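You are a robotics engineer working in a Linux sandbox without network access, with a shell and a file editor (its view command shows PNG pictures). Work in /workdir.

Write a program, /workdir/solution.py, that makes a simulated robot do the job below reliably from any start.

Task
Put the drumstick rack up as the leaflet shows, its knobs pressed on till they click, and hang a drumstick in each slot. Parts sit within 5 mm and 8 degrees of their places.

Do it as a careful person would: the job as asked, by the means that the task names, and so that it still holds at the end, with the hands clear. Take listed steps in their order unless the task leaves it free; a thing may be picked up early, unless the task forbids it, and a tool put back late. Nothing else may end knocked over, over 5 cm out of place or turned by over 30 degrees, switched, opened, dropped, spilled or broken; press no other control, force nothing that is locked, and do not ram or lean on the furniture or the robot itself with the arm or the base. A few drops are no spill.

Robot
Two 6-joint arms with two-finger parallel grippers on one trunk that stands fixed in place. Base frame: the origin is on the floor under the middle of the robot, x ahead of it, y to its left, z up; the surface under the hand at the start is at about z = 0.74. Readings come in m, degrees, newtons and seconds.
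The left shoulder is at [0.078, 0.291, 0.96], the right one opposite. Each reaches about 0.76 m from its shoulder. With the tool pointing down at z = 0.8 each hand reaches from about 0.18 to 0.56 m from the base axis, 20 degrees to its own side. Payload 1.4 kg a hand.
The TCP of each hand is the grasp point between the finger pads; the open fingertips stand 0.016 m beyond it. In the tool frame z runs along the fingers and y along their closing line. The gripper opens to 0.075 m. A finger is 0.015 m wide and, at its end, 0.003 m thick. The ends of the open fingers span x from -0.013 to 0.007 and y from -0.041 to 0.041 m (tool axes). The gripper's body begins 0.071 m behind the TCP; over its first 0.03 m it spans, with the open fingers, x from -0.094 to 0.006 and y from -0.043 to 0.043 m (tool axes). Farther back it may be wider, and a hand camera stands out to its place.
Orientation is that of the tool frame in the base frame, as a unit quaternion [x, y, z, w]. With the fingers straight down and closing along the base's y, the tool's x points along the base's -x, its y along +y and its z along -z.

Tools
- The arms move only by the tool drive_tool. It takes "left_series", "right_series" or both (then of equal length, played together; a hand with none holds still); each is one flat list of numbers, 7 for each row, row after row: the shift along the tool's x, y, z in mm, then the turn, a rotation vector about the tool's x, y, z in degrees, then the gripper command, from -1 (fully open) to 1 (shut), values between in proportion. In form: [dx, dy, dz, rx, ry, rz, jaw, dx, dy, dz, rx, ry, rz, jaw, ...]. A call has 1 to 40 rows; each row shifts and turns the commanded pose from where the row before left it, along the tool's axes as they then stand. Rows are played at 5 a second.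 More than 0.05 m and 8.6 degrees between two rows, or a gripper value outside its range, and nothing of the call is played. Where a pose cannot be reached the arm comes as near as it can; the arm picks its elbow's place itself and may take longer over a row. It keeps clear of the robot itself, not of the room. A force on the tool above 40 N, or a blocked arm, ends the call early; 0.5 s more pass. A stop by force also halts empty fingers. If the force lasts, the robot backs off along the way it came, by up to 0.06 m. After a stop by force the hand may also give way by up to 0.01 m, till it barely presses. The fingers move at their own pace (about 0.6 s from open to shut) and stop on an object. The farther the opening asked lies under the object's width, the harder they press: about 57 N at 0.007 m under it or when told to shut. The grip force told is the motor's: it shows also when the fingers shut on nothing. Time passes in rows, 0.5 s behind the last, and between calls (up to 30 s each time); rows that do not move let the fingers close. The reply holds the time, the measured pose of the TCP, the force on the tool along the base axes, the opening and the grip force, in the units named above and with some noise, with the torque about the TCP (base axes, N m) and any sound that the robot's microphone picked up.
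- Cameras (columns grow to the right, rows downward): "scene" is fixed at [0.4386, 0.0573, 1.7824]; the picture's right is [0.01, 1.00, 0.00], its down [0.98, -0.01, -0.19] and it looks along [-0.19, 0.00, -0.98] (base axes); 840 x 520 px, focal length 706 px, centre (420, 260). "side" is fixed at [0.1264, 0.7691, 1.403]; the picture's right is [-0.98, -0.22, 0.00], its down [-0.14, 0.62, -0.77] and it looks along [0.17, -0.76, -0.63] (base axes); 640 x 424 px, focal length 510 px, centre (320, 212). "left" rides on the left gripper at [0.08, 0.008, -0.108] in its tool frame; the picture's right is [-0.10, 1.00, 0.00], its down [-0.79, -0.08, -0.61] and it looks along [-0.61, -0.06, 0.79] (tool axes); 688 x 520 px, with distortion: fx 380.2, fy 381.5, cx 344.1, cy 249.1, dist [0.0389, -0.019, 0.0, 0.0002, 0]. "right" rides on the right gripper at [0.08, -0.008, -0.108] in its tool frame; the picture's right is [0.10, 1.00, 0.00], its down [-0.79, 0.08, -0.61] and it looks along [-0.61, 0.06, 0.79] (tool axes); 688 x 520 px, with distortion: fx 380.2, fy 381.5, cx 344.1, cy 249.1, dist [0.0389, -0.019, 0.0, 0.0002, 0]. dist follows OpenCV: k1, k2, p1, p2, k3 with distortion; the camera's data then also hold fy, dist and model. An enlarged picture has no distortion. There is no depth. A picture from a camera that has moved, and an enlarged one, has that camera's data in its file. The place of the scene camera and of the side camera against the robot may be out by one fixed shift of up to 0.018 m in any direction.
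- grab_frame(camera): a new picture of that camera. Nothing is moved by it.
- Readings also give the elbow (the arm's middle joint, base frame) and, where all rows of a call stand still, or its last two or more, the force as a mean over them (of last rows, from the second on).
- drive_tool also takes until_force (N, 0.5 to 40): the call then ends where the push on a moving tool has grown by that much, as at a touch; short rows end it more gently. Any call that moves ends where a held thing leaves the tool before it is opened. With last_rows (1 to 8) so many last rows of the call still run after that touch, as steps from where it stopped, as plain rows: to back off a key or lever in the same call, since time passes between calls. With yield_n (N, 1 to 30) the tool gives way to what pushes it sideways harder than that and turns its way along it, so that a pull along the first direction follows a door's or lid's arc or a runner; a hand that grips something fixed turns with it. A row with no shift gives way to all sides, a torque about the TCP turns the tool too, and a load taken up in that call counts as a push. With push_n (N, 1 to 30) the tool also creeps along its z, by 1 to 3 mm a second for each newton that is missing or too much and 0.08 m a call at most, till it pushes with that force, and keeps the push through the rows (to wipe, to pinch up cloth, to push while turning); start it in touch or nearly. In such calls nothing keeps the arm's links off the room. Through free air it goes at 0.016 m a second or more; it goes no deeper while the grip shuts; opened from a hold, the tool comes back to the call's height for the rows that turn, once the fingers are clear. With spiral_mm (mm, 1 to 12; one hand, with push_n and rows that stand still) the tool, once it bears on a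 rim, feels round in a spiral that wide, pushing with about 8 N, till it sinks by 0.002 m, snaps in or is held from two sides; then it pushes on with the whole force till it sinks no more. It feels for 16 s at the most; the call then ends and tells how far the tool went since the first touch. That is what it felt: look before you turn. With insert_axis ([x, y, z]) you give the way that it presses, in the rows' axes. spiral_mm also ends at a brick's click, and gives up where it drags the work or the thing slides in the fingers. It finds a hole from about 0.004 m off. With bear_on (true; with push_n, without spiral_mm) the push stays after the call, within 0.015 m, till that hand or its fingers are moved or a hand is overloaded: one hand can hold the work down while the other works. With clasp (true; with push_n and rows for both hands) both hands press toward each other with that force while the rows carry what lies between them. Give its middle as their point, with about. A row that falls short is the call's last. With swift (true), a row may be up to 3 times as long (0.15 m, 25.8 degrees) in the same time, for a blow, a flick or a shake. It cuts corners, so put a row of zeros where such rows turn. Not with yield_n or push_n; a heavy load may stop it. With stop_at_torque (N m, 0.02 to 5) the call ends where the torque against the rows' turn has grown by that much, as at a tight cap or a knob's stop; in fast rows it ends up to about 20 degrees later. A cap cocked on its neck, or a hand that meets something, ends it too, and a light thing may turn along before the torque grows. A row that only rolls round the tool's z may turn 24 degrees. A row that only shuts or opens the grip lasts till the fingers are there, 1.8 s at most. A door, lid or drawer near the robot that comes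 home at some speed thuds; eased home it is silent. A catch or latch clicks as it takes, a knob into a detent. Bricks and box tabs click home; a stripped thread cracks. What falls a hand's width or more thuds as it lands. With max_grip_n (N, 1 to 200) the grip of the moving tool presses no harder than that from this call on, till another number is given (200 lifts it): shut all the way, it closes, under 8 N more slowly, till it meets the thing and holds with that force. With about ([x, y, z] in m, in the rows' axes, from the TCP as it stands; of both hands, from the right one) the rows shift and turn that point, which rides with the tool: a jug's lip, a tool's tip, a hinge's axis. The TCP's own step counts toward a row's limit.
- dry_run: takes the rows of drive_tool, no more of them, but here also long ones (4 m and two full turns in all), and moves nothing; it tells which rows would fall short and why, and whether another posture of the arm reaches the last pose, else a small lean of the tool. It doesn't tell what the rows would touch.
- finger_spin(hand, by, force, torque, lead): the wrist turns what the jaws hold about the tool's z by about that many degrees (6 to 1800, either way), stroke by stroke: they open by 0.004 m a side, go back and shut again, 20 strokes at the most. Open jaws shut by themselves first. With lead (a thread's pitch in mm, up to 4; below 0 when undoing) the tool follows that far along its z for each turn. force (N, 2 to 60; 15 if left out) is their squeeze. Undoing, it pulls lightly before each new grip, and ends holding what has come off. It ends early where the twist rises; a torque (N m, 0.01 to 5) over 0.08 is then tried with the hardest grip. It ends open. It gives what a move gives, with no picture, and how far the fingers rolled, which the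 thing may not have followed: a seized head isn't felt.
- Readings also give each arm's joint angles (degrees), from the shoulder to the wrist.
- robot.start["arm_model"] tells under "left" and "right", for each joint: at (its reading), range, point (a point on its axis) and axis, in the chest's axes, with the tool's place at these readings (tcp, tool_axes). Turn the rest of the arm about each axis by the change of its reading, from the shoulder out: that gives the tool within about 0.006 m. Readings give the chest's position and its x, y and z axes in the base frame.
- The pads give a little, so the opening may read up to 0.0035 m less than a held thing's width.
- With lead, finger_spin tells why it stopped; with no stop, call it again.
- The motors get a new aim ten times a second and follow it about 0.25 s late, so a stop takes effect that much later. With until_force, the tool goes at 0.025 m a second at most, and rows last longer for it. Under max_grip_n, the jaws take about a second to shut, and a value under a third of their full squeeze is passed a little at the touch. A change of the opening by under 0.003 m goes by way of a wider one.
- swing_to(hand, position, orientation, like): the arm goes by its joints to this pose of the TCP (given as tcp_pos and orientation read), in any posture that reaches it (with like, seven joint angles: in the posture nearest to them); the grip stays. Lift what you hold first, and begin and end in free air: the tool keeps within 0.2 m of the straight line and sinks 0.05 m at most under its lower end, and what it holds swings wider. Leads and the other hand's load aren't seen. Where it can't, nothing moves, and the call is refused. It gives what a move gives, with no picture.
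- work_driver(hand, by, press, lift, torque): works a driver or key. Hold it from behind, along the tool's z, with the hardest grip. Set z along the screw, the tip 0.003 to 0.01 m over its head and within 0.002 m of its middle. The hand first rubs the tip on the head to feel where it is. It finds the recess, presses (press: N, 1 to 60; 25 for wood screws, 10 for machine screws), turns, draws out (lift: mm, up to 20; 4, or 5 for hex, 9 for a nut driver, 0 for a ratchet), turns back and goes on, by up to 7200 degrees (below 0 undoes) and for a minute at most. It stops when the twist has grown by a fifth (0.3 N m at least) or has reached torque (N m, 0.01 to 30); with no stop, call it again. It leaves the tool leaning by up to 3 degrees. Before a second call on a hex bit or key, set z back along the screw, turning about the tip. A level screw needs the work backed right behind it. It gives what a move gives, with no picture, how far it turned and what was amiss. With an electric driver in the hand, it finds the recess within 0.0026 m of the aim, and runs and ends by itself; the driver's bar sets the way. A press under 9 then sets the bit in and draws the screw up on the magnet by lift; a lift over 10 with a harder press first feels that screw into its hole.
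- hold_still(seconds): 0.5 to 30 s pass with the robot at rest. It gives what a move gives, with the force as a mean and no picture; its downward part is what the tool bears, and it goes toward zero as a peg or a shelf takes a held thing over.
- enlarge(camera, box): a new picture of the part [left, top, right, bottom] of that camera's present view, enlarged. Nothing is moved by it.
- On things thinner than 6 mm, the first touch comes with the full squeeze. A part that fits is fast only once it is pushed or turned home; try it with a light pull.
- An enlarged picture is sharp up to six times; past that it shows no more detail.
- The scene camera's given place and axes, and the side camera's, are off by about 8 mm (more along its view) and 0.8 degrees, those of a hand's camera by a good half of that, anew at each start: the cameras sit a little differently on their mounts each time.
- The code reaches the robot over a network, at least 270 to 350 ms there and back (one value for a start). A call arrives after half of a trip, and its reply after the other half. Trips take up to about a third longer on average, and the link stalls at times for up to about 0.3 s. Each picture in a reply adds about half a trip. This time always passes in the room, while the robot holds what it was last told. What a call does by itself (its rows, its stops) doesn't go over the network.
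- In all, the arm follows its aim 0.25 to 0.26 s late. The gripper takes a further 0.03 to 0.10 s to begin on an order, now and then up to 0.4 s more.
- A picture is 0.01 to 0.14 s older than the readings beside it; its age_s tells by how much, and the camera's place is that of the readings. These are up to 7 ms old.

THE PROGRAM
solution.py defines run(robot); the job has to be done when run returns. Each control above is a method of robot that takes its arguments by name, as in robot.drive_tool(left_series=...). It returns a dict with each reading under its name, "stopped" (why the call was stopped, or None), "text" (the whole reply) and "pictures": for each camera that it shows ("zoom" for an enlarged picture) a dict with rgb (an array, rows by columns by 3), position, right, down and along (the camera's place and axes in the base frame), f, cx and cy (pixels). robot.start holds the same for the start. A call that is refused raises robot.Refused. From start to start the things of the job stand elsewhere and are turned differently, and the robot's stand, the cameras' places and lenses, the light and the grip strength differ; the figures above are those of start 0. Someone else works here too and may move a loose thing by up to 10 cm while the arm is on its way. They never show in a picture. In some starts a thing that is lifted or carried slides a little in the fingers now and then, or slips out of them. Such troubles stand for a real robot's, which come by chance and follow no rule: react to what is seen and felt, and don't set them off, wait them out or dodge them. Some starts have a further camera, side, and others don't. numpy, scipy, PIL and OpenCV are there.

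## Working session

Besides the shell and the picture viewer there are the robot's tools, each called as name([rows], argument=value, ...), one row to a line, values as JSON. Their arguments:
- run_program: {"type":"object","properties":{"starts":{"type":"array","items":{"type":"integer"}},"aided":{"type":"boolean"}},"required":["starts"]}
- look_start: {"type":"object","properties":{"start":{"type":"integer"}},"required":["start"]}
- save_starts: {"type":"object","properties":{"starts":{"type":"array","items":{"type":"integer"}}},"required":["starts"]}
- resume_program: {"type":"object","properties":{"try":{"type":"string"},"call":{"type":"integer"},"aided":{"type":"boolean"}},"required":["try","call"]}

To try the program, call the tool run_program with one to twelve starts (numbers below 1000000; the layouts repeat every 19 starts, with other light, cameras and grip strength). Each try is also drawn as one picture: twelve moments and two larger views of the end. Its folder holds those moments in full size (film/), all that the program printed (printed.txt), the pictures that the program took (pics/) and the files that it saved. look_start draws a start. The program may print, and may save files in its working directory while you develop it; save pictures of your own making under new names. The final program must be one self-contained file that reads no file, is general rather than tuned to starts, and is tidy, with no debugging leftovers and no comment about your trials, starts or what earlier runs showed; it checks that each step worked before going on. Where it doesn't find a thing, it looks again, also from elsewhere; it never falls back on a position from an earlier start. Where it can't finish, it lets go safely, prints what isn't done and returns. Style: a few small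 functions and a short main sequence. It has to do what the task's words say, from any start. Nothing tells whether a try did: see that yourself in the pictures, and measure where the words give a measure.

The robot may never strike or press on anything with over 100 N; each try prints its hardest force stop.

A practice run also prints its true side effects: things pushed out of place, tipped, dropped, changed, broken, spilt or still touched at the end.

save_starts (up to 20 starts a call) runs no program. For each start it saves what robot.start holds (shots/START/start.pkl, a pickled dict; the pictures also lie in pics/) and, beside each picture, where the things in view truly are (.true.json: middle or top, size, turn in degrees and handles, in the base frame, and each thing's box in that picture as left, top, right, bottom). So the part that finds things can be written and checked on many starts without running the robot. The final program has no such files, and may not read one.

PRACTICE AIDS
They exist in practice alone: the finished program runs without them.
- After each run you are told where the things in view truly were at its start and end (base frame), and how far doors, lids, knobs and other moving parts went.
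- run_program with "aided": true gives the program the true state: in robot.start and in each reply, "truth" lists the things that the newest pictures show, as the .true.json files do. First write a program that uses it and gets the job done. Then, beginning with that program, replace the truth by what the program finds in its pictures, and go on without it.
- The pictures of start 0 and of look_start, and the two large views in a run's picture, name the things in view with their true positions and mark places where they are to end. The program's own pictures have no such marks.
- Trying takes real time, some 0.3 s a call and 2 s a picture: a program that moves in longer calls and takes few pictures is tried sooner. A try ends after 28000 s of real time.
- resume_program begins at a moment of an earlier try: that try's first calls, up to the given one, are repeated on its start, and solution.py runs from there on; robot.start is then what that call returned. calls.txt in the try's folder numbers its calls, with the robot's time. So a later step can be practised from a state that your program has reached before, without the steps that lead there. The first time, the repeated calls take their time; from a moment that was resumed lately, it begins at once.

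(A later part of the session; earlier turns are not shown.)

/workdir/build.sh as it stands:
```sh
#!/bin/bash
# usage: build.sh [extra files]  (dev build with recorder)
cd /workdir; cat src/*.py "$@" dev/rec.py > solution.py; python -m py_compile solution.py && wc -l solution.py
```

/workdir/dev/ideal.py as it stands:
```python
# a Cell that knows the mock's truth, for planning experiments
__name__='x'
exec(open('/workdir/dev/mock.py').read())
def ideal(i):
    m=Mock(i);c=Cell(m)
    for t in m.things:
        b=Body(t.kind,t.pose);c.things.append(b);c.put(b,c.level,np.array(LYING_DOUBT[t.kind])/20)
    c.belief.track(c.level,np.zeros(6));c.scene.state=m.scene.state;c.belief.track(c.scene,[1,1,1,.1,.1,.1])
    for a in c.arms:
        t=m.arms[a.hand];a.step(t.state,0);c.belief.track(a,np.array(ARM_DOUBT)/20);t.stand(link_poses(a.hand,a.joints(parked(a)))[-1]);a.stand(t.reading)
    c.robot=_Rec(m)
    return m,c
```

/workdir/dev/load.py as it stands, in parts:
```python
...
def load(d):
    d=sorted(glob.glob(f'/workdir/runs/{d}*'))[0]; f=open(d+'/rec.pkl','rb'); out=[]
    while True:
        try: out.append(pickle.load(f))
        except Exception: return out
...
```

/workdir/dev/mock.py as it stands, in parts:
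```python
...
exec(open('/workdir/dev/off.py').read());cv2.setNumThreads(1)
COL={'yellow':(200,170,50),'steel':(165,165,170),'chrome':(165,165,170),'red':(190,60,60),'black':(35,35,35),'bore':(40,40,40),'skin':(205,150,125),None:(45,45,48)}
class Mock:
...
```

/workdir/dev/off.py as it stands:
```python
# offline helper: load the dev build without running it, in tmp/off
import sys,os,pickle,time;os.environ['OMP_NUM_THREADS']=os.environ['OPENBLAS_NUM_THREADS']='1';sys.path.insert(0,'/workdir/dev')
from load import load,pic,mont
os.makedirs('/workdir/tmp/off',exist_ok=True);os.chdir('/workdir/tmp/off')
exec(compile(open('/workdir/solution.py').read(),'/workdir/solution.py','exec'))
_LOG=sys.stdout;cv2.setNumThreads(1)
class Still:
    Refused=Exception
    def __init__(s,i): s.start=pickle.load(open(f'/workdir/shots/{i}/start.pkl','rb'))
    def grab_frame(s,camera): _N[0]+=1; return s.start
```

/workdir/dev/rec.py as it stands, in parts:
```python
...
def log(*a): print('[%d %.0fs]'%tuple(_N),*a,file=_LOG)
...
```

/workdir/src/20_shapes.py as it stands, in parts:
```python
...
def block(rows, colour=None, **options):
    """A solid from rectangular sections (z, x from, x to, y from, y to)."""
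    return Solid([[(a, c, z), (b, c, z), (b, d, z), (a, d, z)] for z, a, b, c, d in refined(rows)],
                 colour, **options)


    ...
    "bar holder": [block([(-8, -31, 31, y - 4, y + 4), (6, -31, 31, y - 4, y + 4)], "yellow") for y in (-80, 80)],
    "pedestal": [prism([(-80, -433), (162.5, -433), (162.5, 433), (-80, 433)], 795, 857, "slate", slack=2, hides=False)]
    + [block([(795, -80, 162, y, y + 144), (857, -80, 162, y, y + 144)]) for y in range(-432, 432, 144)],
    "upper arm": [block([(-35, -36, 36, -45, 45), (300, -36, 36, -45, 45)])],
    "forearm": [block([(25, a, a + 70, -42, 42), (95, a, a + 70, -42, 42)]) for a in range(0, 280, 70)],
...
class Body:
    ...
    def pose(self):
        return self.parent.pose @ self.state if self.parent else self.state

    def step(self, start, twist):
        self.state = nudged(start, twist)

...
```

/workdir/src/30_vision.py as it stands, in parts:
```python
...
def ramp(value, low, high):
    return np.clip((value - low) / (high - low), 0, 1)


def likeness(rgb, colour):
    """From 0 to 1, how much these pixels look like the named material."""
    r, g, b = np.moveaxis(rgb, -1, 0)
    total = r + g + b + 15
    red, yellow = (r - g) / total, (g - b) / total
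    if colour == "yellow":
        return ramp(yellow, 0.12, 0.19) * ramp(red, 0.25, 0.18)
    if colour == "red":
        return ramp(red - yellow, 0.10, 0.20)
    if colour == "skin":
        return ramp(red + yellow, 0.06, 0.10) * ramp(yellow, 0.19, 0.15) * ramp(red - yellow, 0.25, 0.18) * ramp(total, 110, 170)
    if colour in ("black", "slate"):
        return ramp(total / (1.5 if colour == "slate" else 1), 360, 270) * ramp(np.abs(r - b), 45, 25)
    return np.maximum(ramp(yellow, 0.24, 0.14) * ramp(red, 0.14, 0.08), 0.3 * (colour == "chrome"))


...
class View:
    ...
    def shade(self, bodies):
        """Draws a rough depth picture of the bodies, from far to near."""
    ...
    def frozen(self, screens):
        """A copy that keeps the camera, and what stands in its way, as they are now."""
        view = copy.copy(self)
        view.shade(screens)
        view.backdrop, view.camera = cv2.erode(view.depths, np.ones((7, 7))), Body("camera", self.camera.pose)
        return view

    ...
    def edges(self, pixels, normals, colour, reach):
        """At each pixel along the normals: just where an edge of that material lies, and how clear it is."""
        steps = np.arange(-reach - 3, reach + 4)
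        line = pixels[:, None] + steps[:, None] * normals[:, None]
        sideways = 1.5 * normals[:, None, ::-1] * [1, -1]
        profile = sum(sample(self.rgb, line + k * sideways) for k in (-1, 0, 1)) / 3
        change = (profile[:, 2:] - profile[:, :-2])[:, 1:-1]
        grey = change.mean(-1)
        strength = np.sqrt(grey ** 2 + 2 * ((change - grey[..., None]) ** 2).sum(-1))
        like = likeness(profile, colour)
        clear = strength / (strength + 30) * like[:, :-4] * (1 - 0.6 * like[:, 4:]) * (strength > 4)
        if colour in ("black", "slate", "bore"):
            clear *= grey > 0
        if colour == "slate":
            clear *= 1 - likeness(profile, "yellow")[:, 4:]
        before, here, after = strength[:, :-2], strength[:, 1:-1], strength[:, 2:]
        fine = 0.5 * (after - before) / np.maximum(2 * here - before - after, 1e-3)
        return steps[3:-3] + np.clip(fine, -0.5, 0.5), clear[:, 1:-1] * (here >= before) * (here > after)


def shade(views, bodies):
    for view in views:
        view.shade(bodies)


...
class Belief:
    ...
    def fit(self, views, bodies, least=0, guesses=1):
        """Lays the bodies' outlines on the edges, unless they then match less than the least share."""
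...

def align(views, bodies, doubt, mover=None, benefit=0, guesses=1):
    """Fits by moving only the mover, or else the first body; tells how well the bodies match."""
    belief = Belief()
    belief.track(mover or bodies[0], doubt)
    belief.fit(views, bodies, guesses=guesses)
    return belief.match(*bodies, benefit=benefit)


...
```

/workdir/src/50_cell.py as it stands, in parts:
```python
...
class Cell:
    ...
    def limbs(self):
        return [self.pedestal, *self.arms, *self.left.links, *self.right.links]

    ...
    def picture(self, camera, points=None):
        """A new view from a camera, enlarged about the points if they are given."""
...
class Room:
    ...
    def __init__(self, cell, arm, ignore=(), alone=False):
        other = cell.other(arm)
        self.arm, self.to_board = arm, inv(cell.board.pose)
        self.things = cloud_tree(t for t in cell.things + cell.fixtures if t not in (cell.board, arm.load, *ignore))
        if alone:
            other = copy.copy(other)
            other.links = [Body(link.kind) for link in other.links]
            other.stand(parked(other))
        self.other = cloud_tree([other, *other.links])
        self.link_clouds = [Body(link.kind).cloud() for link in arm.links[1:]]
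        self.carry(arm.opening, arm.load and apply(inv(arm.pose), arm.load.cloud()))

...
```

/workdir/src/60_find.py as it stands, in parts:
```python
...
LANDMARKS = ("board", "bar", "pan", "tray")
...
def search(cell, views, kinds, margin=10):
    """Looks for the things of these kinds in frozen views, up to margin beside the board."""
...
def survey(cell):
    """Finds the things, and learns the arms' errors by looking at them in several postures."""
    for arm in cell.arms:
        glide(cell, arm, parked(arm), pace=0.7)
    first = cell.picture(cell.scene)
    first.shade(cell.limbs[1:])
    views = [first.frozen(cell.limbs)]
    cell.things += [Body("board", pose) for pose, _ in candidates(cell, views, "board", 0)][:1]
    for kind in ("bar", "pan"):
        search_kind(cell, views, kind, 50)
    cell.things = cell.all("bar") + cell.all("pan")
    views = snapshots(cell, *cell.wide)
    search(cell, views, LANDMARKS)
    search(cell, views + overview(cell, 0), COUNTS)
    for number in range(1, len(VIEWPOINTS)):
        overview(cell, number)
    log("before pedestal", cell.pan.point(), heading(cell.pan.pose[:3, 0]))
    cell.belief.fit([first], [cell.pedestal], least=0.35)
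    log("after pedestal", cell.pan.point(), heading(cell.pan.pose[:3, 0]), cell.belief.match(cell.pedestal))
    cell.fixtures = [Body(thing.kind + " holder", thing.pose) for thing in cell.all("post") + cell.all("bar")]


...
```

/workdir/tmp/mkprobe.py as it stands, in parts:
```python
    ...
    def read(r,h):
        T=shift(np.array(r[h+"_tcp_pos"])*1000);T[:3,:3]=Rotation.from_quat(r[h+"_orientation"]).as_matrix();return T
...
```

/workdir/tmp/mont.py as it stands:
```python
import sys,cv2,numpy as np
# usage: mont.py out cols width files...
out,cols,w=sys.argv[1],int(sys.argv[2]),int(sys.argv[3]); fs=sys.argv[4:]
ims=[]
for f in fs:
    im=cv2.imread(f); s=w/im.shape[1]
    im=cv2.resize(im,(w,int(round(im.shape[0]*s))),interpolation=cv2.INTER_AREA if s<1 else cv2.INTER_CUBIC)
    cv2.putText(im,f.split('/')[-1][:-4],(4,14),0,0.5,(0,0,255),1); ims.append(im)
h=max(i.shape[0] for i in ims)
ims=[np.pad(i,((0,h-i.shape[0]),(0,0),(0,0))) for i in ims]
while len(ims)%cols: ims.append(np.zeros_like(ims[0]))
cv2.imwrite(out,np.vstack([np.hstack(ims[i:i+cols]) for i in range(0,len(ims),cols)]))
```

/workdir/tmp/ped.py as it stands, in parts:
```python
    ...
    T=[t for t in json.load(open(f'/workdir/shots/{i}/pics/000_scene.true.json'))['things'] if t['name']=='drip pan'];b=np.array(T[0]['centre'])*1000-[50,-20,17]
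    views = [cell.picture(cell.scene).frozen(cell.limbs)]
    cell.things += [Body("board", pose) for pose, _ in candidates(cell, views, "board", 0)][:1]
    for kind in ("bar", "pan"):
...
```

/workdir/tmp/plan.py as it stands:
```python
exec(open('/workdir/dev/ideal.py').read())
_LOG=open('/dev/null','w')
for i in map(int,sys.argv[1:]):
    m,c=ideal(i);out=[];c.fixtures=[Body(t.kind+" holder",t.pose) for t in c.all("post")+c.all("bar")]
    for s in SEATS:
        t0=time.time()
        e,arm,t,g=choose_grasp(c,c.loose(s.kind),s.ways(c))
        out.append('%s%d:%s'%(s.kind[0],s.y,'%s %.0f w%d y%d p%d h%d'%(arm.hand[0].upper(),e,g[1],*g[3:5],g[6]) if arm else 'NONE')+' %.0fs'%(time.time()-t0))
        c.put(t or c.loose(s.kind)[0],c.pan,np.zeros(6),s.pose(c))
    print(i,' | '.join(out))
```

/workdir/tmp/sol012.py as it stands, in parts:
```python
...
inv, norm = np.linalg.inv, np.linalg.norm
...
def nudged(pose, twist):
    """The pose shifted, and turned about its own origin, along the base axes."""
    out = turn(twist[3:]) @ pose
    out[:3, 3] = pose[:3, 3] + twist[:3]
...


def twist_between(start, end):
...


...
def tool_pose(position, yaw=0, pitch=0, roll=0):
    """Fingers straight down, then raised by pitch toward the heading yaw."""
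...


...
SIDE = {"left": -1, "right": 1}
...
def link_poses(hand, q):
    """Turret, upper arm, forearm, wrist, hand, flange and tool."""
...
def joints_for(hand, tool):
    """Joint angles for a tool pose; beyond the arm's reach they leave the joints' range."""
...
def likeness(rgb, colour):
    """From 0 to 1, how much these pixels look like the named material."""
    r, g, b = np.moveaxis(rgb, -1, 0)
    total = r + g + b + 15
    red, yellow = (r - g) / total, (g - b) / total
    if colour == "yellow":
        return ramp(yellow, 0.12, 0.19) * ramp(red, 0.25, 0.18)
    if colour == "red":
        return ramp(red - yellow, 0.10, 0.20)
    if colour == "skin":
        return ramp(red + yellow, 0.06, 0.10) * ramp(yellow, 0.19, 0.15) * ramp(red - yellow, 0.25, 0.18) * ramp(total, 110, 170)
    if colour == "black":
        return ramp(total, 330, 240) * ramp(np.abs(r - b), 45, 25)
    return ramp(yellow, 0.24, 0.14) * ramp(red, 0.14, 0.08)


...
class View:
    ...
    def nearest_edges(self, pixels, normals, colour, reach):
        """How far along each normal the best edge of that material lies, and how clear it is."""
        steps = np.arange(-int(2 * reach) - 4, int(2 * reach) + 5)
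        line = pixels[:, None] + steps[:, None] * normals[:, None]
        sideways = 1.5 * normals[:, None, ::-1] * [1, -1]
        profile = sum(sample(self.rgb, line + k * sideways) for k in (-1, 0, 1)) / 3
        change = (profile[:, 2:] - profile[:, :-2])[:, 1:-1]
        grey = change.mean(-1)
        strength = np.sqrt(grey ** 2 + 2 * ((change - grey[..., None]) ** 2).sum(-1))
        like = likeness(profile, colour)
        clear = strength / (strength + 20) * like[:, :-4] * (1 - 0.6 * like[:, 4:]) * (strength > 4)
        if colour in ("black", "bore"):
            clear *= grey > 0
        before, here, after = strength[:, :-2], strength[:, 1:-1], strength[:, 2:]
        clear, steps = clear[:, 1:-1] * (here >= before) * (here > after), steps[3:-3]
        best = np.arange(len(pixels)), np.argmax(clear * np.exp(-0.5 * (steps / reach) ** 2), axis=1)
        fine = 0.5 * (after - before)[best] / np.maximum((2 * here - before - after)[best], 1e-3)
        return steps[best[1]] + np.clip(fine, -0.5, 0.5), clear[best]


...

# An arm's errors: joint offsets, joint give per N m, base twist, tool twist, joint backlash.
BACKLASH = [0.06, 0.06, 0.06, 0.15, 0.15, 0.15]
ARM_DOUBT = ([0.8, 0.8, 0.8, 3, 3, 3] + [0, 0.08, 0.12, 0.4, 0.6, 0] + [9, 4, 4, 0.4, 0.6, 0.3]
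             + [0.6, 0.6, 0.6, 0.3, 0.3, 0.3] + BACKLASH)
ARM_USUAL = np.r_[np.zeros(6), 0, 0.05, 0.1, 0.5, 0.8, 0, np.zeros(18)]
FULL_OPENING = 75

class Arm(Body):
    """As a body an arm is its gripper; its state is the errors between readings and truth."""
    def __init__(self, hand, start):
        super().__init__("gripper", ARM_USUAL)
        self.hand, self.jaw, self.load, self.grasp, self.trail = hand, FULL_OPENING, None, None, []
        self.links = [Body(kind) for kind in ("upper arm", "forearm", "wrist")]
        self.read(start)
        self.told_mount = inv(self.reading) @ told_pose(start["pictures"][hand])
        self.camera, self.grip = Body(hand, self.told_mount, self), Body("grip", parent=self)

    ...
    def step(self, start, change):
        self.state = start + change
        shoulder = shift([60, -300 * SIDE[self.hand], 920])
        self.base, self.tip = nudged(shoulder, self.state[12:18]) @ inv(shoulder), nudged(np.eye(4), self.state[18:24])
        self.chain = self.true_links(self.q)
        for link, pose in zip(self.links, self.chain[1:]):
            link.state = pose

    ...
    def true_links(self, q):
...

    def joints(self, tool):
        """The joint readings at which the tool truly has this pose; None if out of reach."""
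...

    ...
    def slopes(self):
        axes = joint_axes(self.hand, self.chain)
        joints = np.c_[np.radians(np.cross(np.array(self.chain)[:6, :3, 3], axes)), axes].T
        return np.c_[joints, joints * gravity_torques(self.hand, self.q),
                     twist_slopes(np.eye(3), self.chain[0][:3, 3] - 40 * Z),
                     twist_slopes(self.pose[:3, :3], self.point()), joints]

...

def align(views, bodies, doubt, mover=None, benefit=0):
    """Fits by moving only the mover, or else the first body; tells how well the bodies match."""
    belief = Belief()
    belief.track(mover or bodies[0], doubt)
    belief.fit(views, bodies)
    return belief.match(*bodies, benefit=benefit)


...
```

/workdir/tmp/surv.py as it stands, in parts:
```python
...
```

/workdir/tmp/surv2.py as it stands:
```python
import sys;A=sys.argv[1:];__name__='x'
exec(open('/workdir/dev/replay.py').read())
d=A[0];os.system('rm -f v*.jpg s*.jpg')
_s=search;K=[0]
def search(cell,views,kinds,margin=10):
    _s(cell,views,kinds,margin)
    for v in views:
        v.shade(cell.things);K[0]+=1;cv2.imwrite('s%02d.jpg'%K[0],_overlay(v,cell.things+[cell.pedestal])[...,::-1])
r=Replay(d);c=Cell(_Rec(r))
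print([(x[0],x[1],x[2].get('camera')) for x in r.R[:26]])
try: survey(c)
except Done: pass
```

```bash
cd /workdir; sed -i "s/'bore':(40,40,40),/'bore':(40,40,40),'slate':(60,60,64),/" dev/mock.py; cat tmp/off/surv_012_start16.txt | cut -c1-250;  python tmp/surv2.py 012_start16 2>&1 | grep -E 'study|err' | cut -c1-300; cd tmp/off;  python ../mont.py ../m.jpg 3 640 s0[1-3].jpg; cd /workdir; python tmp/plan.py 1 6 8 & python tmp/plan.py 20 25 27; wait
```

```text
[3 7s] bar [(0.88, 257, 129, 747, ''), (0.39, 258, 182, 752, ''), (0.37, 257, 76, 752, ''), (0.14, 259, 234, 753, '')]
[3 7s] pan [(0.67, 405, 132, 754, ''), (0.35, 406, 10, 754, ''), (0.27, 413, 368, 754, ''), (0.18, 230, 155, 754, '')]
[5 7s] board [(0.36, 364, 90, 749, ''), (0.29, 365, 191, 749, ''), (0.23, 325, 142, 749, ''), (0.06, 323, -135, 749, '')]
[5 7s] bar [(1.01, 269, 125, 756, 'K'), (0.9, 269, 125, 756, ''), (0.45, 270, 178, 756, ''), (0.43, 269, 72, 757, ''), (0.22, 270, 231, 756, '')]
[5 7s] pan [(0.97, 415, 122, 749, 'K'), (0.88, 415, 123, 749, ''), (-0.01, 416, 286, 749, ''), (-0.03, 417, 373, 749, ''), (-0.18, 241, 117, 749, '')]
[5 7s] tray [(0.84, 354, 432, 749, ''), (0.73, 353, 432, 749, ''), (0.34, 421, 432, 749, ''), (0.24, 495, 5, 749, '')]
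[5 7s]   study ['scene'] bar:0.94 pan:0.72 L[0.0, 0.0, 0.0] R[0.0, 0.0, 0.0] 0.1s
[5 7s]      err bar[-20.4, 9.4, -18.7] pan[-16.7, 5.0, -2.0]
[5 7s]   study ['left'] bar:0.81 pan:0.83 L[-8.6, 0.5, -0.7] R[0.0, 0.0, 0.0] 0.4s
[5 7s]      err bar[-9.2, 2.7, -1.5] pan[-8.2, -1.1, -1.0]
[5 7s]   study ['right'] bar:0.75 pan:0.78 L[3.4, 2.3, -3.3] R[-5.6, 2.3, 6.7] 0.2s
[5 7s]      err bar[-5.5, 5.2, -5.0] pan[-4.7, 1.7, -5.2]
20 p150:R 13 w12 y0 p0 h0 4s | p-150:R 10 w12 y0 p-14 h0 3s | b0:L 12 w48 y-90 p6 h0 1s | k0:L 5 w22 y270 p37 h0 8s | k0:NONE 3s | d-106:L 7 w24 y0 p0 h15 7s | d-53:L 7 w24 y0 p0 h15 5s | d0:L 7 w24 y0 p0 h15 4s | d53:L 6 w24 y0 p0 h15 4s | d106:L 7 w24 y0 p0 h15 2s
25 p150:R 13 w12 y0 p0 h0 3s | p-150:R 10 w12 y0 p-8 h0 3s | b0:R 8 w48 y90 p28 h0 3s | k0:R 4 w22 y90 p46 h0 13s | k0:R 10 w22 y0 p-5 h0 4s | d-106:L 6 w24 y0 p0 h25 6s | d-53:L 7 w24 y0 p0 h15 4s | d0:L 7 w24 y0 p0 h15 3s | d53:L 6 w24 y0 p0 h15 2s | d106:NONE 0s
27 p150:R 13 w12 y0 p0 h0 3s | p-150:R 10 w12 y0 p-14 h0 2s | b0:L 12 w48 y-90 p12 h0 1s | k0:L 9 w22 y270 p6 h0 7s | k0:R 10 w22 y45 p-5 h0 2s | d-106:L 6 w24 y180 p0 h25 6s | d-53:L 7 w24 y0 p0 h15 5s | d0:L 7 w24 y0 p0 h15 4s | d53:L 6 w24 y0 p0 h15 3s | d106:L 7 w24 y0 p0 h15 2s
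1 p150:R 13 w12 y0 p0 h0 3s | p-150:R 12 w12 y0 p-14 h0 2s | b0:L 7 w48 y-90 p46 h0 2s | k0:L 5 w22 y270 p37 h0 8s | k0:NONE 5s | d-106:L 6 w24 y180 p0 h25 9s | d-53:L 7 w24 y0 p0 h15 5s | d0:L 7 w24 y0 p0 h15 4s | d53:L 6 w24 y0 p0 h15 4s | d106:L 7 w24 y0 p0 h15 2s
6 p150:R 13 w12 y0 p0 h0 3s | p-150:R 12 w12 y0 p-14 h0 2s | b0:R 8 w48 y90 p37 h0 3s | k0:R 4 w22 y270 p46 h0 9s | k0:R 10 w22 y90 p0 h0 2s | d-106:L 6 w24 y180 p0 h25 7s | d-53:L 8 w24 y0 p0 h15 4s | d0:L 8 w24 y0 p0 h15 4s | d53:L 6 w24 y0 p0 h15 3s | d106:L 7 w24 y0 p0 h15 1s
8 p150:R 13 w12 y0 p0 h0 4s | p-150:R 9 w12 y0 p-14 h0 3s | b0:NONE 2s | k0:L 9 w22 y270 p6 h0 6s | k0:R 8 w22 y315 p-11 h0 2s | d-106:L 6 w24 y0 p0 h25 6s | d-53:L 8 w24 y0 p0 h15 5s | d0:L 8 w24 y0 p0 h15 4s | d53:L 6 w24 y0 p0 h15 4s | d106:L 7 w24 y0 p0 h15 1s
```

View /workdir/tmp/m.jpg

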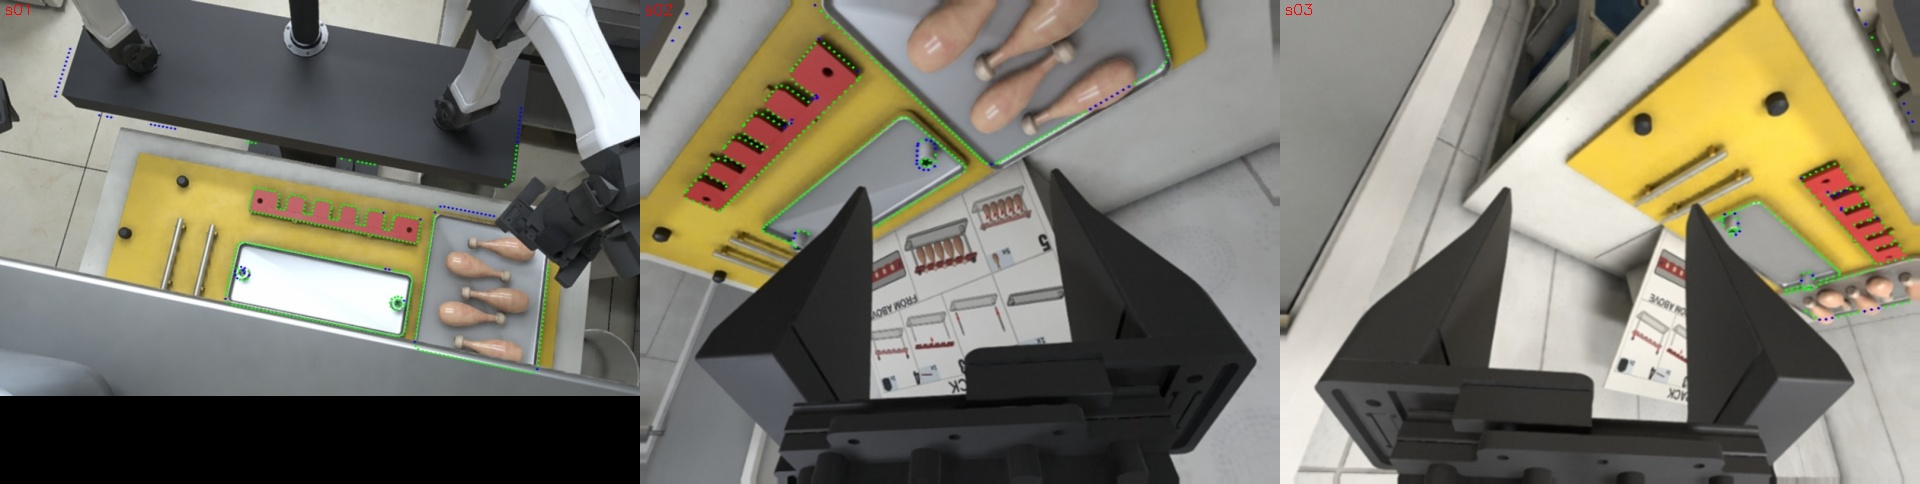

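```bash
cd /workdir; cat > tmp/e1.py <<'E'
import sys;sys.path.insert(0,'dev');from sub import sub
sub('60','    search(cell, views, LANDMARKS)\n','    search(cell, views[1:] or views, LANDMARKS)\n')
E
python tmp/e1.py; ./build.sh; cat > tmp/errs.py <<'E'
exec(open('/workdir/dev/off.py').read());import glob
S={}
for d in sorted(glob.glob('/workdir/runs/*')):
    f=sorted(glob.glob(d+'/cell_*.pkl'),key=lambda p:int(p.split('_')[-1][:-4]))
    if not f: continue
    top,bodies=pickle.load(open(f[-1],'rb'));i=int(d.split('start')[1]);s0=pickle.load(open(f'/workdir/shots/{i%19}/start.pkl','rb'))
    for n,b in bodies:
        if n=='Arm' and len(b['state'][1])==30:
            a=Arm(b['hand'][1],s0);a.step(b['state'][1],0);S[i,a.hand]=a.state;o=[]
            for T in (tool_pose([225,70,775],0,0),tool_pose([225,70,775],90*SIDE[a.hand],0),tool_pose([200,-300*SIDE[a.hand],775],0,-25)):
                q=a.joints(T);o.append(twist_between(link_poses(a.hand,q)[-1],T).round().astype(int) if q is not None else None)
            print(d[-11:],a.hand[0],*o,a.state[:6].round(1),a.state[12:18].round(1))
pickle.dump(S,open('/workdir/tmp/states.pkl','wb'))
E
python tmp/errs.py; python tmp/surv.py 012_start16 011_start4 009_start16 009_start12 011_start2
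```

```text
1696 solution.py
/009_start1 l [ 2  6 -1  3  2  0] [ 5  8 -1  3  1  0] [-2 -4  6  0  3  0] [-0.6  1.1 -0.5  2.8  0.1 -0.4] [ 7.5 -5.7  0.4  0.  -0.4  0.1]
/009_start1 r [ 0 -1  0  0  1 -3] [-1 -3 -1  0  1 -3] [ 1  5  1  0  0 -3] [-0.4  0.1 -0.3  0.3 -1.3  2.2] [ 1.3  0.2  1.   0.  -0.2 -0.1]
009_start12 l [ 0  2  2  0  0 -2] [ 2  1  1  0  0 -2] [ 2 -2  2 -2 -1 -2] [-0.3  0.   0.  -0.1 -1.  -2.4] [ 1.2 -1.5  1.3  0.  -0.8  0. ]
009_start12 r [-7 15  0  4 -1 -2] [-10  15  -2   4  -1  -2] [-2  3 -9  1 -5 -2] [-0.7 -0.2 -0.3 -4.5 -1.5  0.7] [-19.5   0.    2.3   0.1  -0.7  -0.1]
009_start16 l [4 4 1 1 0 1] [4 5 2 1 0 1] [4 1 3 1 0 1] [-0.1 -0.3 -0.2  0.9  0.4  0.6] [ 4.1 -0.1  0.1  0.  -0.5  0. ]
009_start16 r [ 2 -9 -2 -1  2  2] [ 5 -9 -3 -1  2  2] [2 1 4 3 0 1] [-0.5 -0.2 -0.2  1.2 -1.6 -3. ] [ 5.3  0.3 -0.1 -0.3 -0.7 -0.1]
/009_start4 l [-12  -1   2  -1  -2   3] [-14   0   2  -1  -1   3] [-15   3  -1   1  -2   3] [-1.1 -0.4 -0.4 -1.1  0.2  1.9] [-22.2   0.1   0.4  -0.1  -0.4   0.2]
/009_start4 r [-12  -9  -3  -1   3  -2] [-12 -13  -6  -1   4  -2] [-1  5  3  2  1 -3] [ 0.4 -0.3  0.1  1.4 -3.4  2.6] [ 4.7 -7.  -1.1 -0.1 -0.6  0.1]
/010_start0 l [ -5 -11  -1  -3  -4   1] [ -9 -12   0  -3  -3   1] [-2  2 -9  1 -5  1] [ 0.3 -0.8  0.1 -4.6  0.8  1.6] [-18.2   1.8   1.7   0.2  -0.2  -0. ]
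/010_start0 r [  4 -11  -6  -3   0   5] [ 9 -8 -6 -3  0  5] [ 2 -2  2  2  1  5] [-0.2  0.3 -0.2  1.7 -0.  -5.2] [ 6.   2.6 -1.9 -0.3 -0.9 -0. ]
/010_start4 l [-1 -4  0 -1 -2  2] [-3 -3  0 -1 -1  2] [ 1  1 -3  1 -2  1] [ 0.1 -0.1 -0.2 -1.2  0.2  1.8] [-6.3  1.6 -0.7 -0.  -0.6 -0. ]
/010_start4 r [  0 -11  -2  -1   3  -4] [ -1 -15  -5  -1   3  -4] [ 6  3  1  2  0 -5] [-0.6 -0.  -0.8  1.6 -3.5  2.8] [ 7.1 -7.1 -2.2 -0.2 -0.6 -0.1]
/011_start0 l [ -4 -12  -1  -3  -4   1] [ -9 -13  -1  -3  -3   1] [-1  2 -9  1 -6  1] [ 0.4 -0.5 -0.1 -4.5  0.7  1.7] [-18.9   2.4   1.9   0.2  -0.4  -0.1]
/011_start0 r [  5 -11  -6  -3   0   5] [10 -7 -6 -3  0  5] [ 4 -2  2  2  1  5] [-0.1  0.3 -0.3  1.8 -0.  -5.2] [ 6.3  3.2 -2.7 -0.3 -1.1 -0. ]
011_start12 l [ 1  4 -1  0  0 -2] [ 3  3 -2  1  0 -2] [ 2 -1  1 -2 -1 -2] [-0.3  0.5  0.2 -0.3 -1.1 -2.6] [ 1.4 -1.2  0.2  0.1 -1.4  0.1]
011_start12 r [-8 16  1  4 -2 -2] [-10  16  -2   4  -1  -2] [-3  4 -9  1 -5 -2] [-0.7 -0.   0.1 -4.8 -1.4  0.7] [-20.2   1.3   3.    0.2  -0.9  -0.1]
/011_start2 l [-6 -8  2 -4 -1 -1] [-8 -9 -1 -4  0 -1] [ 0 -2 -7 -3 -4  0] [-0.5 -0.4 -0.1 -3.1 -2.5 -1.3] [-12.9   3.7   0.9   0.   -0.4   0.1]
/011_start2 r [ 2 -3 -1  0  0 -1] [ 2 -4 -2  0  0 -1] [ 1  1  1  0 -1 -1] [-0.3 -0.3  0.4 -0.5 -0.6  0.7] [ 0.  -0.1 -0.1 -0.  -0.9 -0. ]
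/011_start4 l [-1 -4  0 -1 -2  2] [-3 -3  0 -1 -1  2] [ 2  0 -3  1 -2  2] [ 0.1 -0.2 -0.2 -1.2  0.2  1.8] [-5.9  1.7 -0.5 -0.  -0.6 -0. ]
/011_start4 r [  0 -12  -2  -1   3  -3] [ -1 -15  -5  -1   3  -3] [ 4  3  2  2  1 -5] [-0.5  0.1 -0.1  1.7 -3.3  2.9] [ 8.  -7.4 -2.1 -0.1 -0.8 -0.1]
/012_start0 l [ -4 -11  -1  -3  -4   1] [ -8 -12  -1  -3  -3   1] [ 0  2 -9  1 -6  1] [ 0.3 -0.7 -0.1 -4.7  0.7  1.6] [-17.3   2.4   1.6   0.3  -0.4  -0. ]
/012_start0 r [  6 -10  -6  -3   0   5] [10 -8 -6 -3  0  5] [ 3 -1  2  2  1  5] [-0.2  0.3 -0.5  2.  -0.  -5.1] [ 6.1  3.3 -3.5 -0.2 -1.  -0. ]
/012_start1 l [ 5 11 -3  4  2  0] [ 7 13 -3  4  1  0] [ 2 -2  5  0  3  0] [-0.1  0.4 -0.2  3.5  0.3  0.1] [12.3 -3.  -3.4  0.2 -1.   0. ]
/012_start1 r [ 0 -3  0  0  1 -3] [ 0 -3 -1  0  1 -3] [ 1  2  0  0 -1 -3] [-0.4  0.3  0.2 -0.3 -1.   1.8] [-0.5 -0.2  1.   0.1 -0.5 -0.1]
012_start12 l [ 1  4  0  0  0 -2] [ 3  4 -2  1  0 -2] [ 2 -2  1 -2 -1 -1] [-0.3  0.3  0.3 -0.2 -1.1 -2.5] [ 2.2 -1.2 -0.1  0.1 -1.4  0.1]
012_start12 r [-8 16  0  4 -2 -2] [-11  16  -3   4  -2  -2] [-2  4 -9  1 -5 -2] [-0.7  0.7 -0.7 -4.6 -1.3  0.8] [-21.3   0.4   1.9   0.3  -1.2  -0.1]
012_start16 l [ 4  5 -1  1  0  1] [3 6 0 2 0 1] [3 2 1 1 0 1] [ 0.  -0.2 -0.1  1.1  0.6  0.8] [ 3.4  0.6 -2.2 -0.1 -0.8 -0. ]
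012_start16 r [ 2 -8 -2 -1  2  3] [ 5 -8 -3 -1  2  3] [3 1 3 2 1 2] [-0.4  0.1 -0.1  1.2 -1.6 -2.9] [ 5.8  0.1 -1.  -0.2 -0.7 -0.1]
/012_start2 l [-6 -8  2 -4 -1 -1] [-8 -9 -1 -4  0 -1] [ 0 -1 -6 -3 -4  1] [-0.5 -0.2 -0.1 -3.2 -2.5 -1.3] [-13.1   3.8   1.1   0.   -0.5   0.1]
/012_start2 r [ 1 -2 -1  0  0 -1] [ 0 -3 -2  0  0 -1] [ 2  1  0  0 -1 -1] [-0.2  0.1  0.1 -0.5 -0.6  0.7] [-0.9 -0.8  0.3 -0.  -1.  -0. ]
/012_start6 l [-6  3 -1  1  1  0] [-4  4 -1  2  1  0] [-6 -4  3  0  1  1] [-0.1 -0.1  0.2  1.2 -0.4  0.3] [-0.6 -3.7 -0.1  0.2 -0.6  0. ]
/012_start6 r [-5 -5 -4 -2  0  1] [-1 -5 -3 -1  0  1] [-4 -2  2  0  0  1] [-0.4  0.1 -1.3  1.9 -0.1 -2. ] [-5.3  1.9 -2.1 -0.3 -0.4 -0.1]
012_start16 13 19s pan [-2.47  0.01  1.77] p 0.0 b 0.5 p 2.5 p 2.1 k 1.8 k 1.3 d 1.1 d 1.4 d 0.8 d 3.4 d 1.2 z doubt 1.04
011_start4 13 17s pan [-0.78  0.44  1.27] p 0.0 b 0.4 p 2.8 p 1.6 k 2.4 k 0.7 d 1.1 d 1.4 d 4.2 d 0.8 d 0.5 z doubt 1.9
009_start16 13 19s pan [-2.48 -0.41  4.86] p 0.0 b 1.0 p 1.0 p 1.4 k 1.6 k 1.1 d 0.5 d 1.4 d 1.3 d 0.8 d 1.4 z doubt 1.0
009_start12 13 16s pan [ 4.66  1.91 -1.52] p 0.0 b 1.0 p 2.5 p 3.0 k 5.0 k 3.7 d 1.4 d 2.5 d 1.2 d 1.4 d 2.5 z doubt 1.52
011_start2 13 16s pan [-2.22  3.69  2.17] p 0.0 b 1.6 p 2.8 p 6.9 k 3.1 k 2.1 d 1.6 d 2.1 d 2.0 d 1.8 d 2.5 z doubt 1.19
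```

```bash
cd /workdir; cat > tmp/errs2.py <<'E'
exec(open('/workdir/dev/off.py').read());from scipy.optimize import minimize
S=pickle.load(open('/workdir/tmp/states.pkl','rb'));s0=pickle.load(open('/workdir/shots/0/start.pkl','rb'));A=[]
for (i,h),s in S.items():
    if i!=6: a=Arm(h,s0);a.step(s,0);A.append(a)
def E(p):
    o=[]
    for a in A:
        s=SIDE[a.hand];T=tool_pose([p[0],-s*p[1],p[2]],s*p[3],p[4]);o.append((a.true_links(joints_for(a.hand,T))[-1][:3,3]-T[:3,3])*[1,s,1])
    return np.array(o)
for p in ([300,300,900,0,0],[300,150,970,0,0],[350,250,800,0,0],[400,300,800,0,0]): print(p,E(p).mean(0),E(p).std(0))
r=minimize(lambda p:E(p).var(0).sum(),[300,300,900,0,0],method='Powell');print(r.x,E(r.x).mean(0),E(r.x).std(0));print(E(r.x).T)
X_=np.array([a.state for a in A]);print(X_.mean(0));print(X_.std(0))
E
python tmp/errs2.py
```

```text
[300, 300, 900, 0, 0] [-1.03  0.38  1.28] [0.94 1.26 0.46]
[300, 150, 970, 0, 0] [-2.03  0.58  0.95] [1.15 4.66 0.94]
[350, 250, 800, 0, 0] [-0.47 -0.04  1.57] [0.97 1.81 0.55]
[400, 300, 800, 0, 0] [-0.54 -0.18  1.54] [1.03 1.09 0.49]
[414.99 297.9  911.26  15.75  -0.9 ] [-1.13 -0.07  1.22] [0.81 1.   0.49]
[[-3.34 -1.98 -0.4  -1.54 -1.17 -0.89 -0.48 -1.1  -0.41 -0.78 -0.49 -1.  ]
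 [ 1.37 -0.26  0.53  0.77 -1.79  0.02  0.02  0.78  0.34 -2.21 -0.62  0.23]
 [ 2.    0.32  1.52  1.4   1.49  1.54  1.1   0.65  1.    0.69  1.03  1.86]]
[-0.23  0.09 -0.11 -0.44 -0.83 -0.11  0.    0.04  0.06  0.48  0.91  0.   -1.77 -0.04 -0.57  0.04 -0.82 -0.02 -0.1  -0.29 -0.25  0.08 -0.02  0.06  0.01  0.   -0.   -0.02
 -0.02 -0.  ]
[ 0.26  0.36  0.26  2.49  1.21  2.28  0.    0.01  0.03  0.19  0.18  0.   10.1   2.89  1.8   0.17  0.3   0.05  0.27  0.54  0.36  0.15  0.17  0.12  0.02  0.01  0.01  0.04
  0.03  0.05]
```

```bash
cd /workdir; cat > tmp/e1.py <<'E'
import sys;sys.path.insert(0,'dev');from sub import sub
sub('40',("# An arm's errors","FULL_OPENING ="),'''# An arm's errors: joint offsets, joint give per N m, base twist, tool twist, joint backlash.
# The joint offsets are taken to leave the fingertips where they are read in a middling pose.
ARM_DOUBT = np.r_[0.6, 0.6, 0.6, 3, 3, 3, 0, 0.08, 0.12, 0.4, 0.6, 0, 2.5, 2.5, 3, 0.4, 0.5, 0.3,
                  0.6, 0.6, 0.6, 0.3, 0.3, 0.3, 0.06, 0.06, 0.06, 0.15, 0.15, 0.15]
ARM_USUAL = np.r_[np.zeros(6), 0, 0.05, 0.08, 0.5, 0.9, 0, 0, 0, 0, 0, -0.7, 0, np.zeros(12)]
''','''        self.read(start)
''','''        middling = tool_pose([400, -300 * SIDE[hand], 850])
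        bent = [link_poses(hand, q)[-1] for q in joints_for(hand, middling) + np.eye(6)]
        self.drift = np.pad((bent - middling)[:, :3, 3].T, ((0, 3), (0, 0)))
        self.read(start)
''','''        self.base, self.tip = nudged(shoulder, self.state[12:18]) @ inv(shoulder), nudged(np.eye(4), self.state[18:24])
''','''        self.base = nudged(shoulder, self.state[12:18] - self.drift @ self.state[:6]) @ inv(shoulder)
        self.tip = nudged(np.eye(4), self.state[18:24])
''','np.c_[joints, joints *','np.c_[joints - self.drift, joints *')
sub('30','''    if colour in ("black", "slate"):
        return ramp(total / (1.5 if colour == "slate" else 1), 360, 270) * ramp(np.abs(r - b), 45, 25)
''','''    if colour == "black":
        return ramp(total, 360, 270) * ramp(np.abs(r - b), 45, 25)
''','''        if colour in ("black", "slate", "bore"):
            clear *= grey > 0
        if colour == "slate":
            clear *= 1 - likeness(profile, "yellow")[:, 4:]
''','''        if colour in ("black", "bore"):
            clear *= grey > 0
''','def align(views, bodies, doubt, mover=None, benefit=0, guesses=1):','def align(views, bodies, doubt, mover=None, benefit=0):',
'    belief.fit(views, bodies, guesses=guesses)\n','    belief.fit(views, bodies)\n')
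sub('20',('    "pedestal": [','    "upper arm"'),'''    "pedestal": [block([(795, -80, 162, y, y + 144), (857, -80, 162, y, y + 144)]) for y in range(-432, 432, 144)],
''')
sub('60','''    first = cell.picture(cell.scene)
    first.shade(cell.limbs[1:])
    views = [first.frozen(cell.limbs)]
''','''    views = [cell.picture(cell.scene).frozen(cell.limbs)]
''',('    log("before pedestal"','    cell.fixtures'),'')
E
python tmp/e1.py; ./build.sh; (python tmp/surv.py 012_start0 012_start1 009_start1 012_start6 012_start2 012_start12 > tmp/o1.txt 2>&1 &  python tmp/surv.py 012_start16 011_start4 011_start0 009_start16 009_start12 011_start2 > tmp/o2.txt 2>&1; wait); cat tmp/o1.txt tmp/o2.txt; python tmp/plan.py 1 6 8 & python tmp/plan.py 20 25 27; wait
```

```text
1692 solution.py
012_start0 13 17s pan [-2.47 -0.22 -1.29] p 0.0 b 0.4 p 1.5 p 1.5 k 1.0 k 2.7 d 1.6 d 1.1 d 1.2 d 1.2 d 1.0 z doubt 1.76
012_start1 13 17s pan [-2.19 -0.13 -0.08] p 0.0 b 1.3 p 4.6 p 2.8 k 2.5 k 1.9 d 2.5 d 4.2 d 2.5 d 2.2 d 3.0 z doubt 2.95
009_start1 13 15s pan [-2.25 -0.34 -0.51] p 0.0 b 1.4 p 8.0 p 6.0 k 5.2 k 4.4 d 1.5 d 1.7 d 2.2 d 1.5 d 3.3 z doubt 5.91
012_start6 13 22s pan [-2.84 -0.18 -0.52] p 0.0 b 1.2 p 0.9 p 4.5 k 2.0 k 2.0 d 2.8 d 2.9 d 5.8 d 1.9 d 1.5 z doubt 2.97
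012_start2 13 19s pan [-2.6   1.02  0.98] p 0.0 b 0.5 p 1.8 p 0.9 k 2.5 k 1.6 d 0.9 d 1.2 d 0.9 d 1.2 d 1.5 z doubt 1.17
012_start12 13 16s pan [-2.55 -0.34  0.67] p 0.0 b 0.5 p 2.3 p 2.6 k 4.4 k 2.8 d 1.0 d 1.3 d 0.2 d 0.5 d 1.3 z doubt 1.65
012_start16 13 19s pan [-3.39 -1.1  -1.23] p 0.0 b 1.2 p 1.5 p 1.6 k 1.1 k 1.0 d 0.8 d 0.5 d 4.5 d 1.4 d 1.7 z doubt 1.06
011_start4 13 19s pan [-2.44 -0.33 -0.48] p 0.0 b 0.4 p 3.6 p 2.2 k 2.6 k 1.2 d 1.3 d 0.2 d 0.8 d 4.2 d 0.8 z doubt 1.9
011_start0 13 21s pan [-1.87 -0.68 -0.77] p 0.0 b 0.8 p 2.6 p 2.7 k 1.6 k 2.7 d 1.5 d 1.5 d 1.7 d 1.3 d 1.9 z doubt 1.79
009_start16 12 20s pan [-1.26  0.14  1.19] p 0.0 b 0.5 p 1.0 p 0.9 k 2.5 k 2.0 d 1.4 d 1.9 d 2.7 d 1.9 z doubt 1.02
009_start12 13 18s pan [-2.09 -0.51  1.01] p 0.0 b 0.5 p 2.3 p 2.4 k 4.6 k 2.7 d 0.6 d 0.2 d 1.9 d 0.6 d 1.3 z doubt 1.52
011_start2 13 16s pan [-2.94  1.22  0.85] p 0.0 b 0.7 p 1.7 p 1.4 k 1.1 k 2.3 d 1.0 d 1.2 d 1.2 d 0.8 d 1.0 z doubt 1.19
1 p150:R 13 w12 y0 p0 h0 3s | p-150:R 12 w12 y0 p-14 h0 2s | b0:L 12 w48 y-90 p12 h0 1s | k0:L 5 w22 y270 p37 h0 6s | k0:R 2 w22 y0 p-30 h0 3s | d-106:L 6 w24 y180 p0 h25 6s | d-53:L 7 w24 y0 p0 h15 4s | d0:L 7 w24 y0 p0 h15 4s | d53:L 6 w24 y0 p0 h15 3s | d106:L 7 w24 y0 p0 h15 1s
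6 p150:R 13 w12 y0 p0 h0 2s | p-150:R 12 w12 y0 p-14 h0 1s | b0:L 7 w48 y-90 p28 h0 2s | k0:R 4 w22 y270 p46 h0 9s | k0:R 9 w22 y75 p-5 h0 2s | d-106:L 7 w24 y0 p0 h15 6s | d-53:L 8 w24 y0 p0 h15 4s | d0:L 8 w24 y180 p0 h15 4s | d53:L 6 w24 y0 p0 h15 2s | d106:L 7 w24 y0 p0 h15 2s
8 p150:R 13 w12 y0 p0 h0 3s | p-150:R 10 w12 y0 p-14 h0 3s | b0:L 11 w48 y-90 p12 h0 1s | k0:L 9 w22 y270 p6 h0 7s | k0:R 8 w22 y60 p-11 h0 2s | d-106:L 6 w24 y0 p0 h25 7s | d-53:L 8 w24 y0 p0 h15 4s | d0:L 8 w24 y0 p0 h15 4s | d53:L 6 w24 y0 p0 h15 4s | d106:L 7 w24 y0 p0 h15 2s
20 p150:R 13 w12 y0 p0 h0 4s | p-150:R 12 w12 y0 p-14 h0 3s | b0:R 10 w48 y90 p28 h0 2s | k0:L 5 w22 y255 p37 h0 6s | k0:R 5 w22 y0 p-30 h0 3s | d-106:L 7 w24 y0 p0 h15 7s | d-53:L 7 w24 y0 p0 h15 5s | d0:L 7 w24 y0 p0 h15 4s | d53:L 6 w24 y0 p0 h15 3s | d106:L 7 w24 y0 p0 h15 1s
25 p150:R 13 w12 y0 p0 h0 2s | p-150:R 10 w12 y0 p-8 h0 2s | b0:R 10 w48 y90 p20 h0 2s | k0:R 4 w22 y90 p46 h0 9s | k0:R 10 w22 y0 p-5 h0 2s | d-106:L 6 w24 y180 p0 h25 6s | d-53:L 7 w24 y0 p0 h15 4s | d0:L 7 w24 y0 p0 h15 4s | d53:L 6 w24 y0 p0 h15 3s | d106:L 7 w24 y0 p0 h15 1s
27 p150:R 13 w12 y0 p0 h0 3s | p-150:R 10 w12 y0 p-14 h0 2s | b0:L 12 w48 y-90 p12 h0 1s | k0:L 9 w22 y270 p6 h0 6s | k0:R 9 w22 y45 p-8 h0 2s | d-106:L 6 w24 y0 p0 h15 6s | d-53:L 7 w24 y0 p0 h15 5s | d0:L 7 w24 y0 p0 h15 5s | d53:L 6 w24 y0 p0 h15 4s | d106:L 7 w24 y0 p0 h15 2s
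```

```bash
cd /workdir; ls; wc -l src/*.py dev/*.py; cat build.sh; ls runs | tail -30
```

```text
__pycache__
build.sh
dev
pics
runs
shots
solution.py
src
start0
tmp
   131 src/10_geom.py
   147 src/20_shapes.py
   314 src/30_vision.py
    90 src/40_arm.py
   259 src/50_cell.py
   231 src/60_find.py
    44 src/65_watch.py
   218 src/70_handle.py
   161 src/80_build.py
    37 dev/bench.py
    22 dev/ds.py
    12 dev/ideal.py
    33 dev/kin.py
    51 dev/load.py
    92 dev/mock.py
    10 dev/off.py
    97 dev/rec.py
    37 dev/replay.py
    49 dev/shapefit.py
     9 dev/sub.py
    25 dev/why.py
  2069 total
#!/bin/bash
# usage: build.sh [extra files]  (dev build with recorder)
cd /workdir; cat src/*.py "$@" dev/rec.py > solution.py; python -m py_compile solution.py && wc -l solution.py
004_start0
005_start10
005_start5
006_start3
006_start5
007_start0
007_start14
007_start16
007_start2
007_start5
007_start8
008_start0
008_start16
009_start1
009_start12
009_start16
009_start4
010_start0
010_start4
011_start0
011_start12
011_start2
011_start4
012_start0
012_start1
012_start12
012_start16
012_start2
012_start6
014_start1
```

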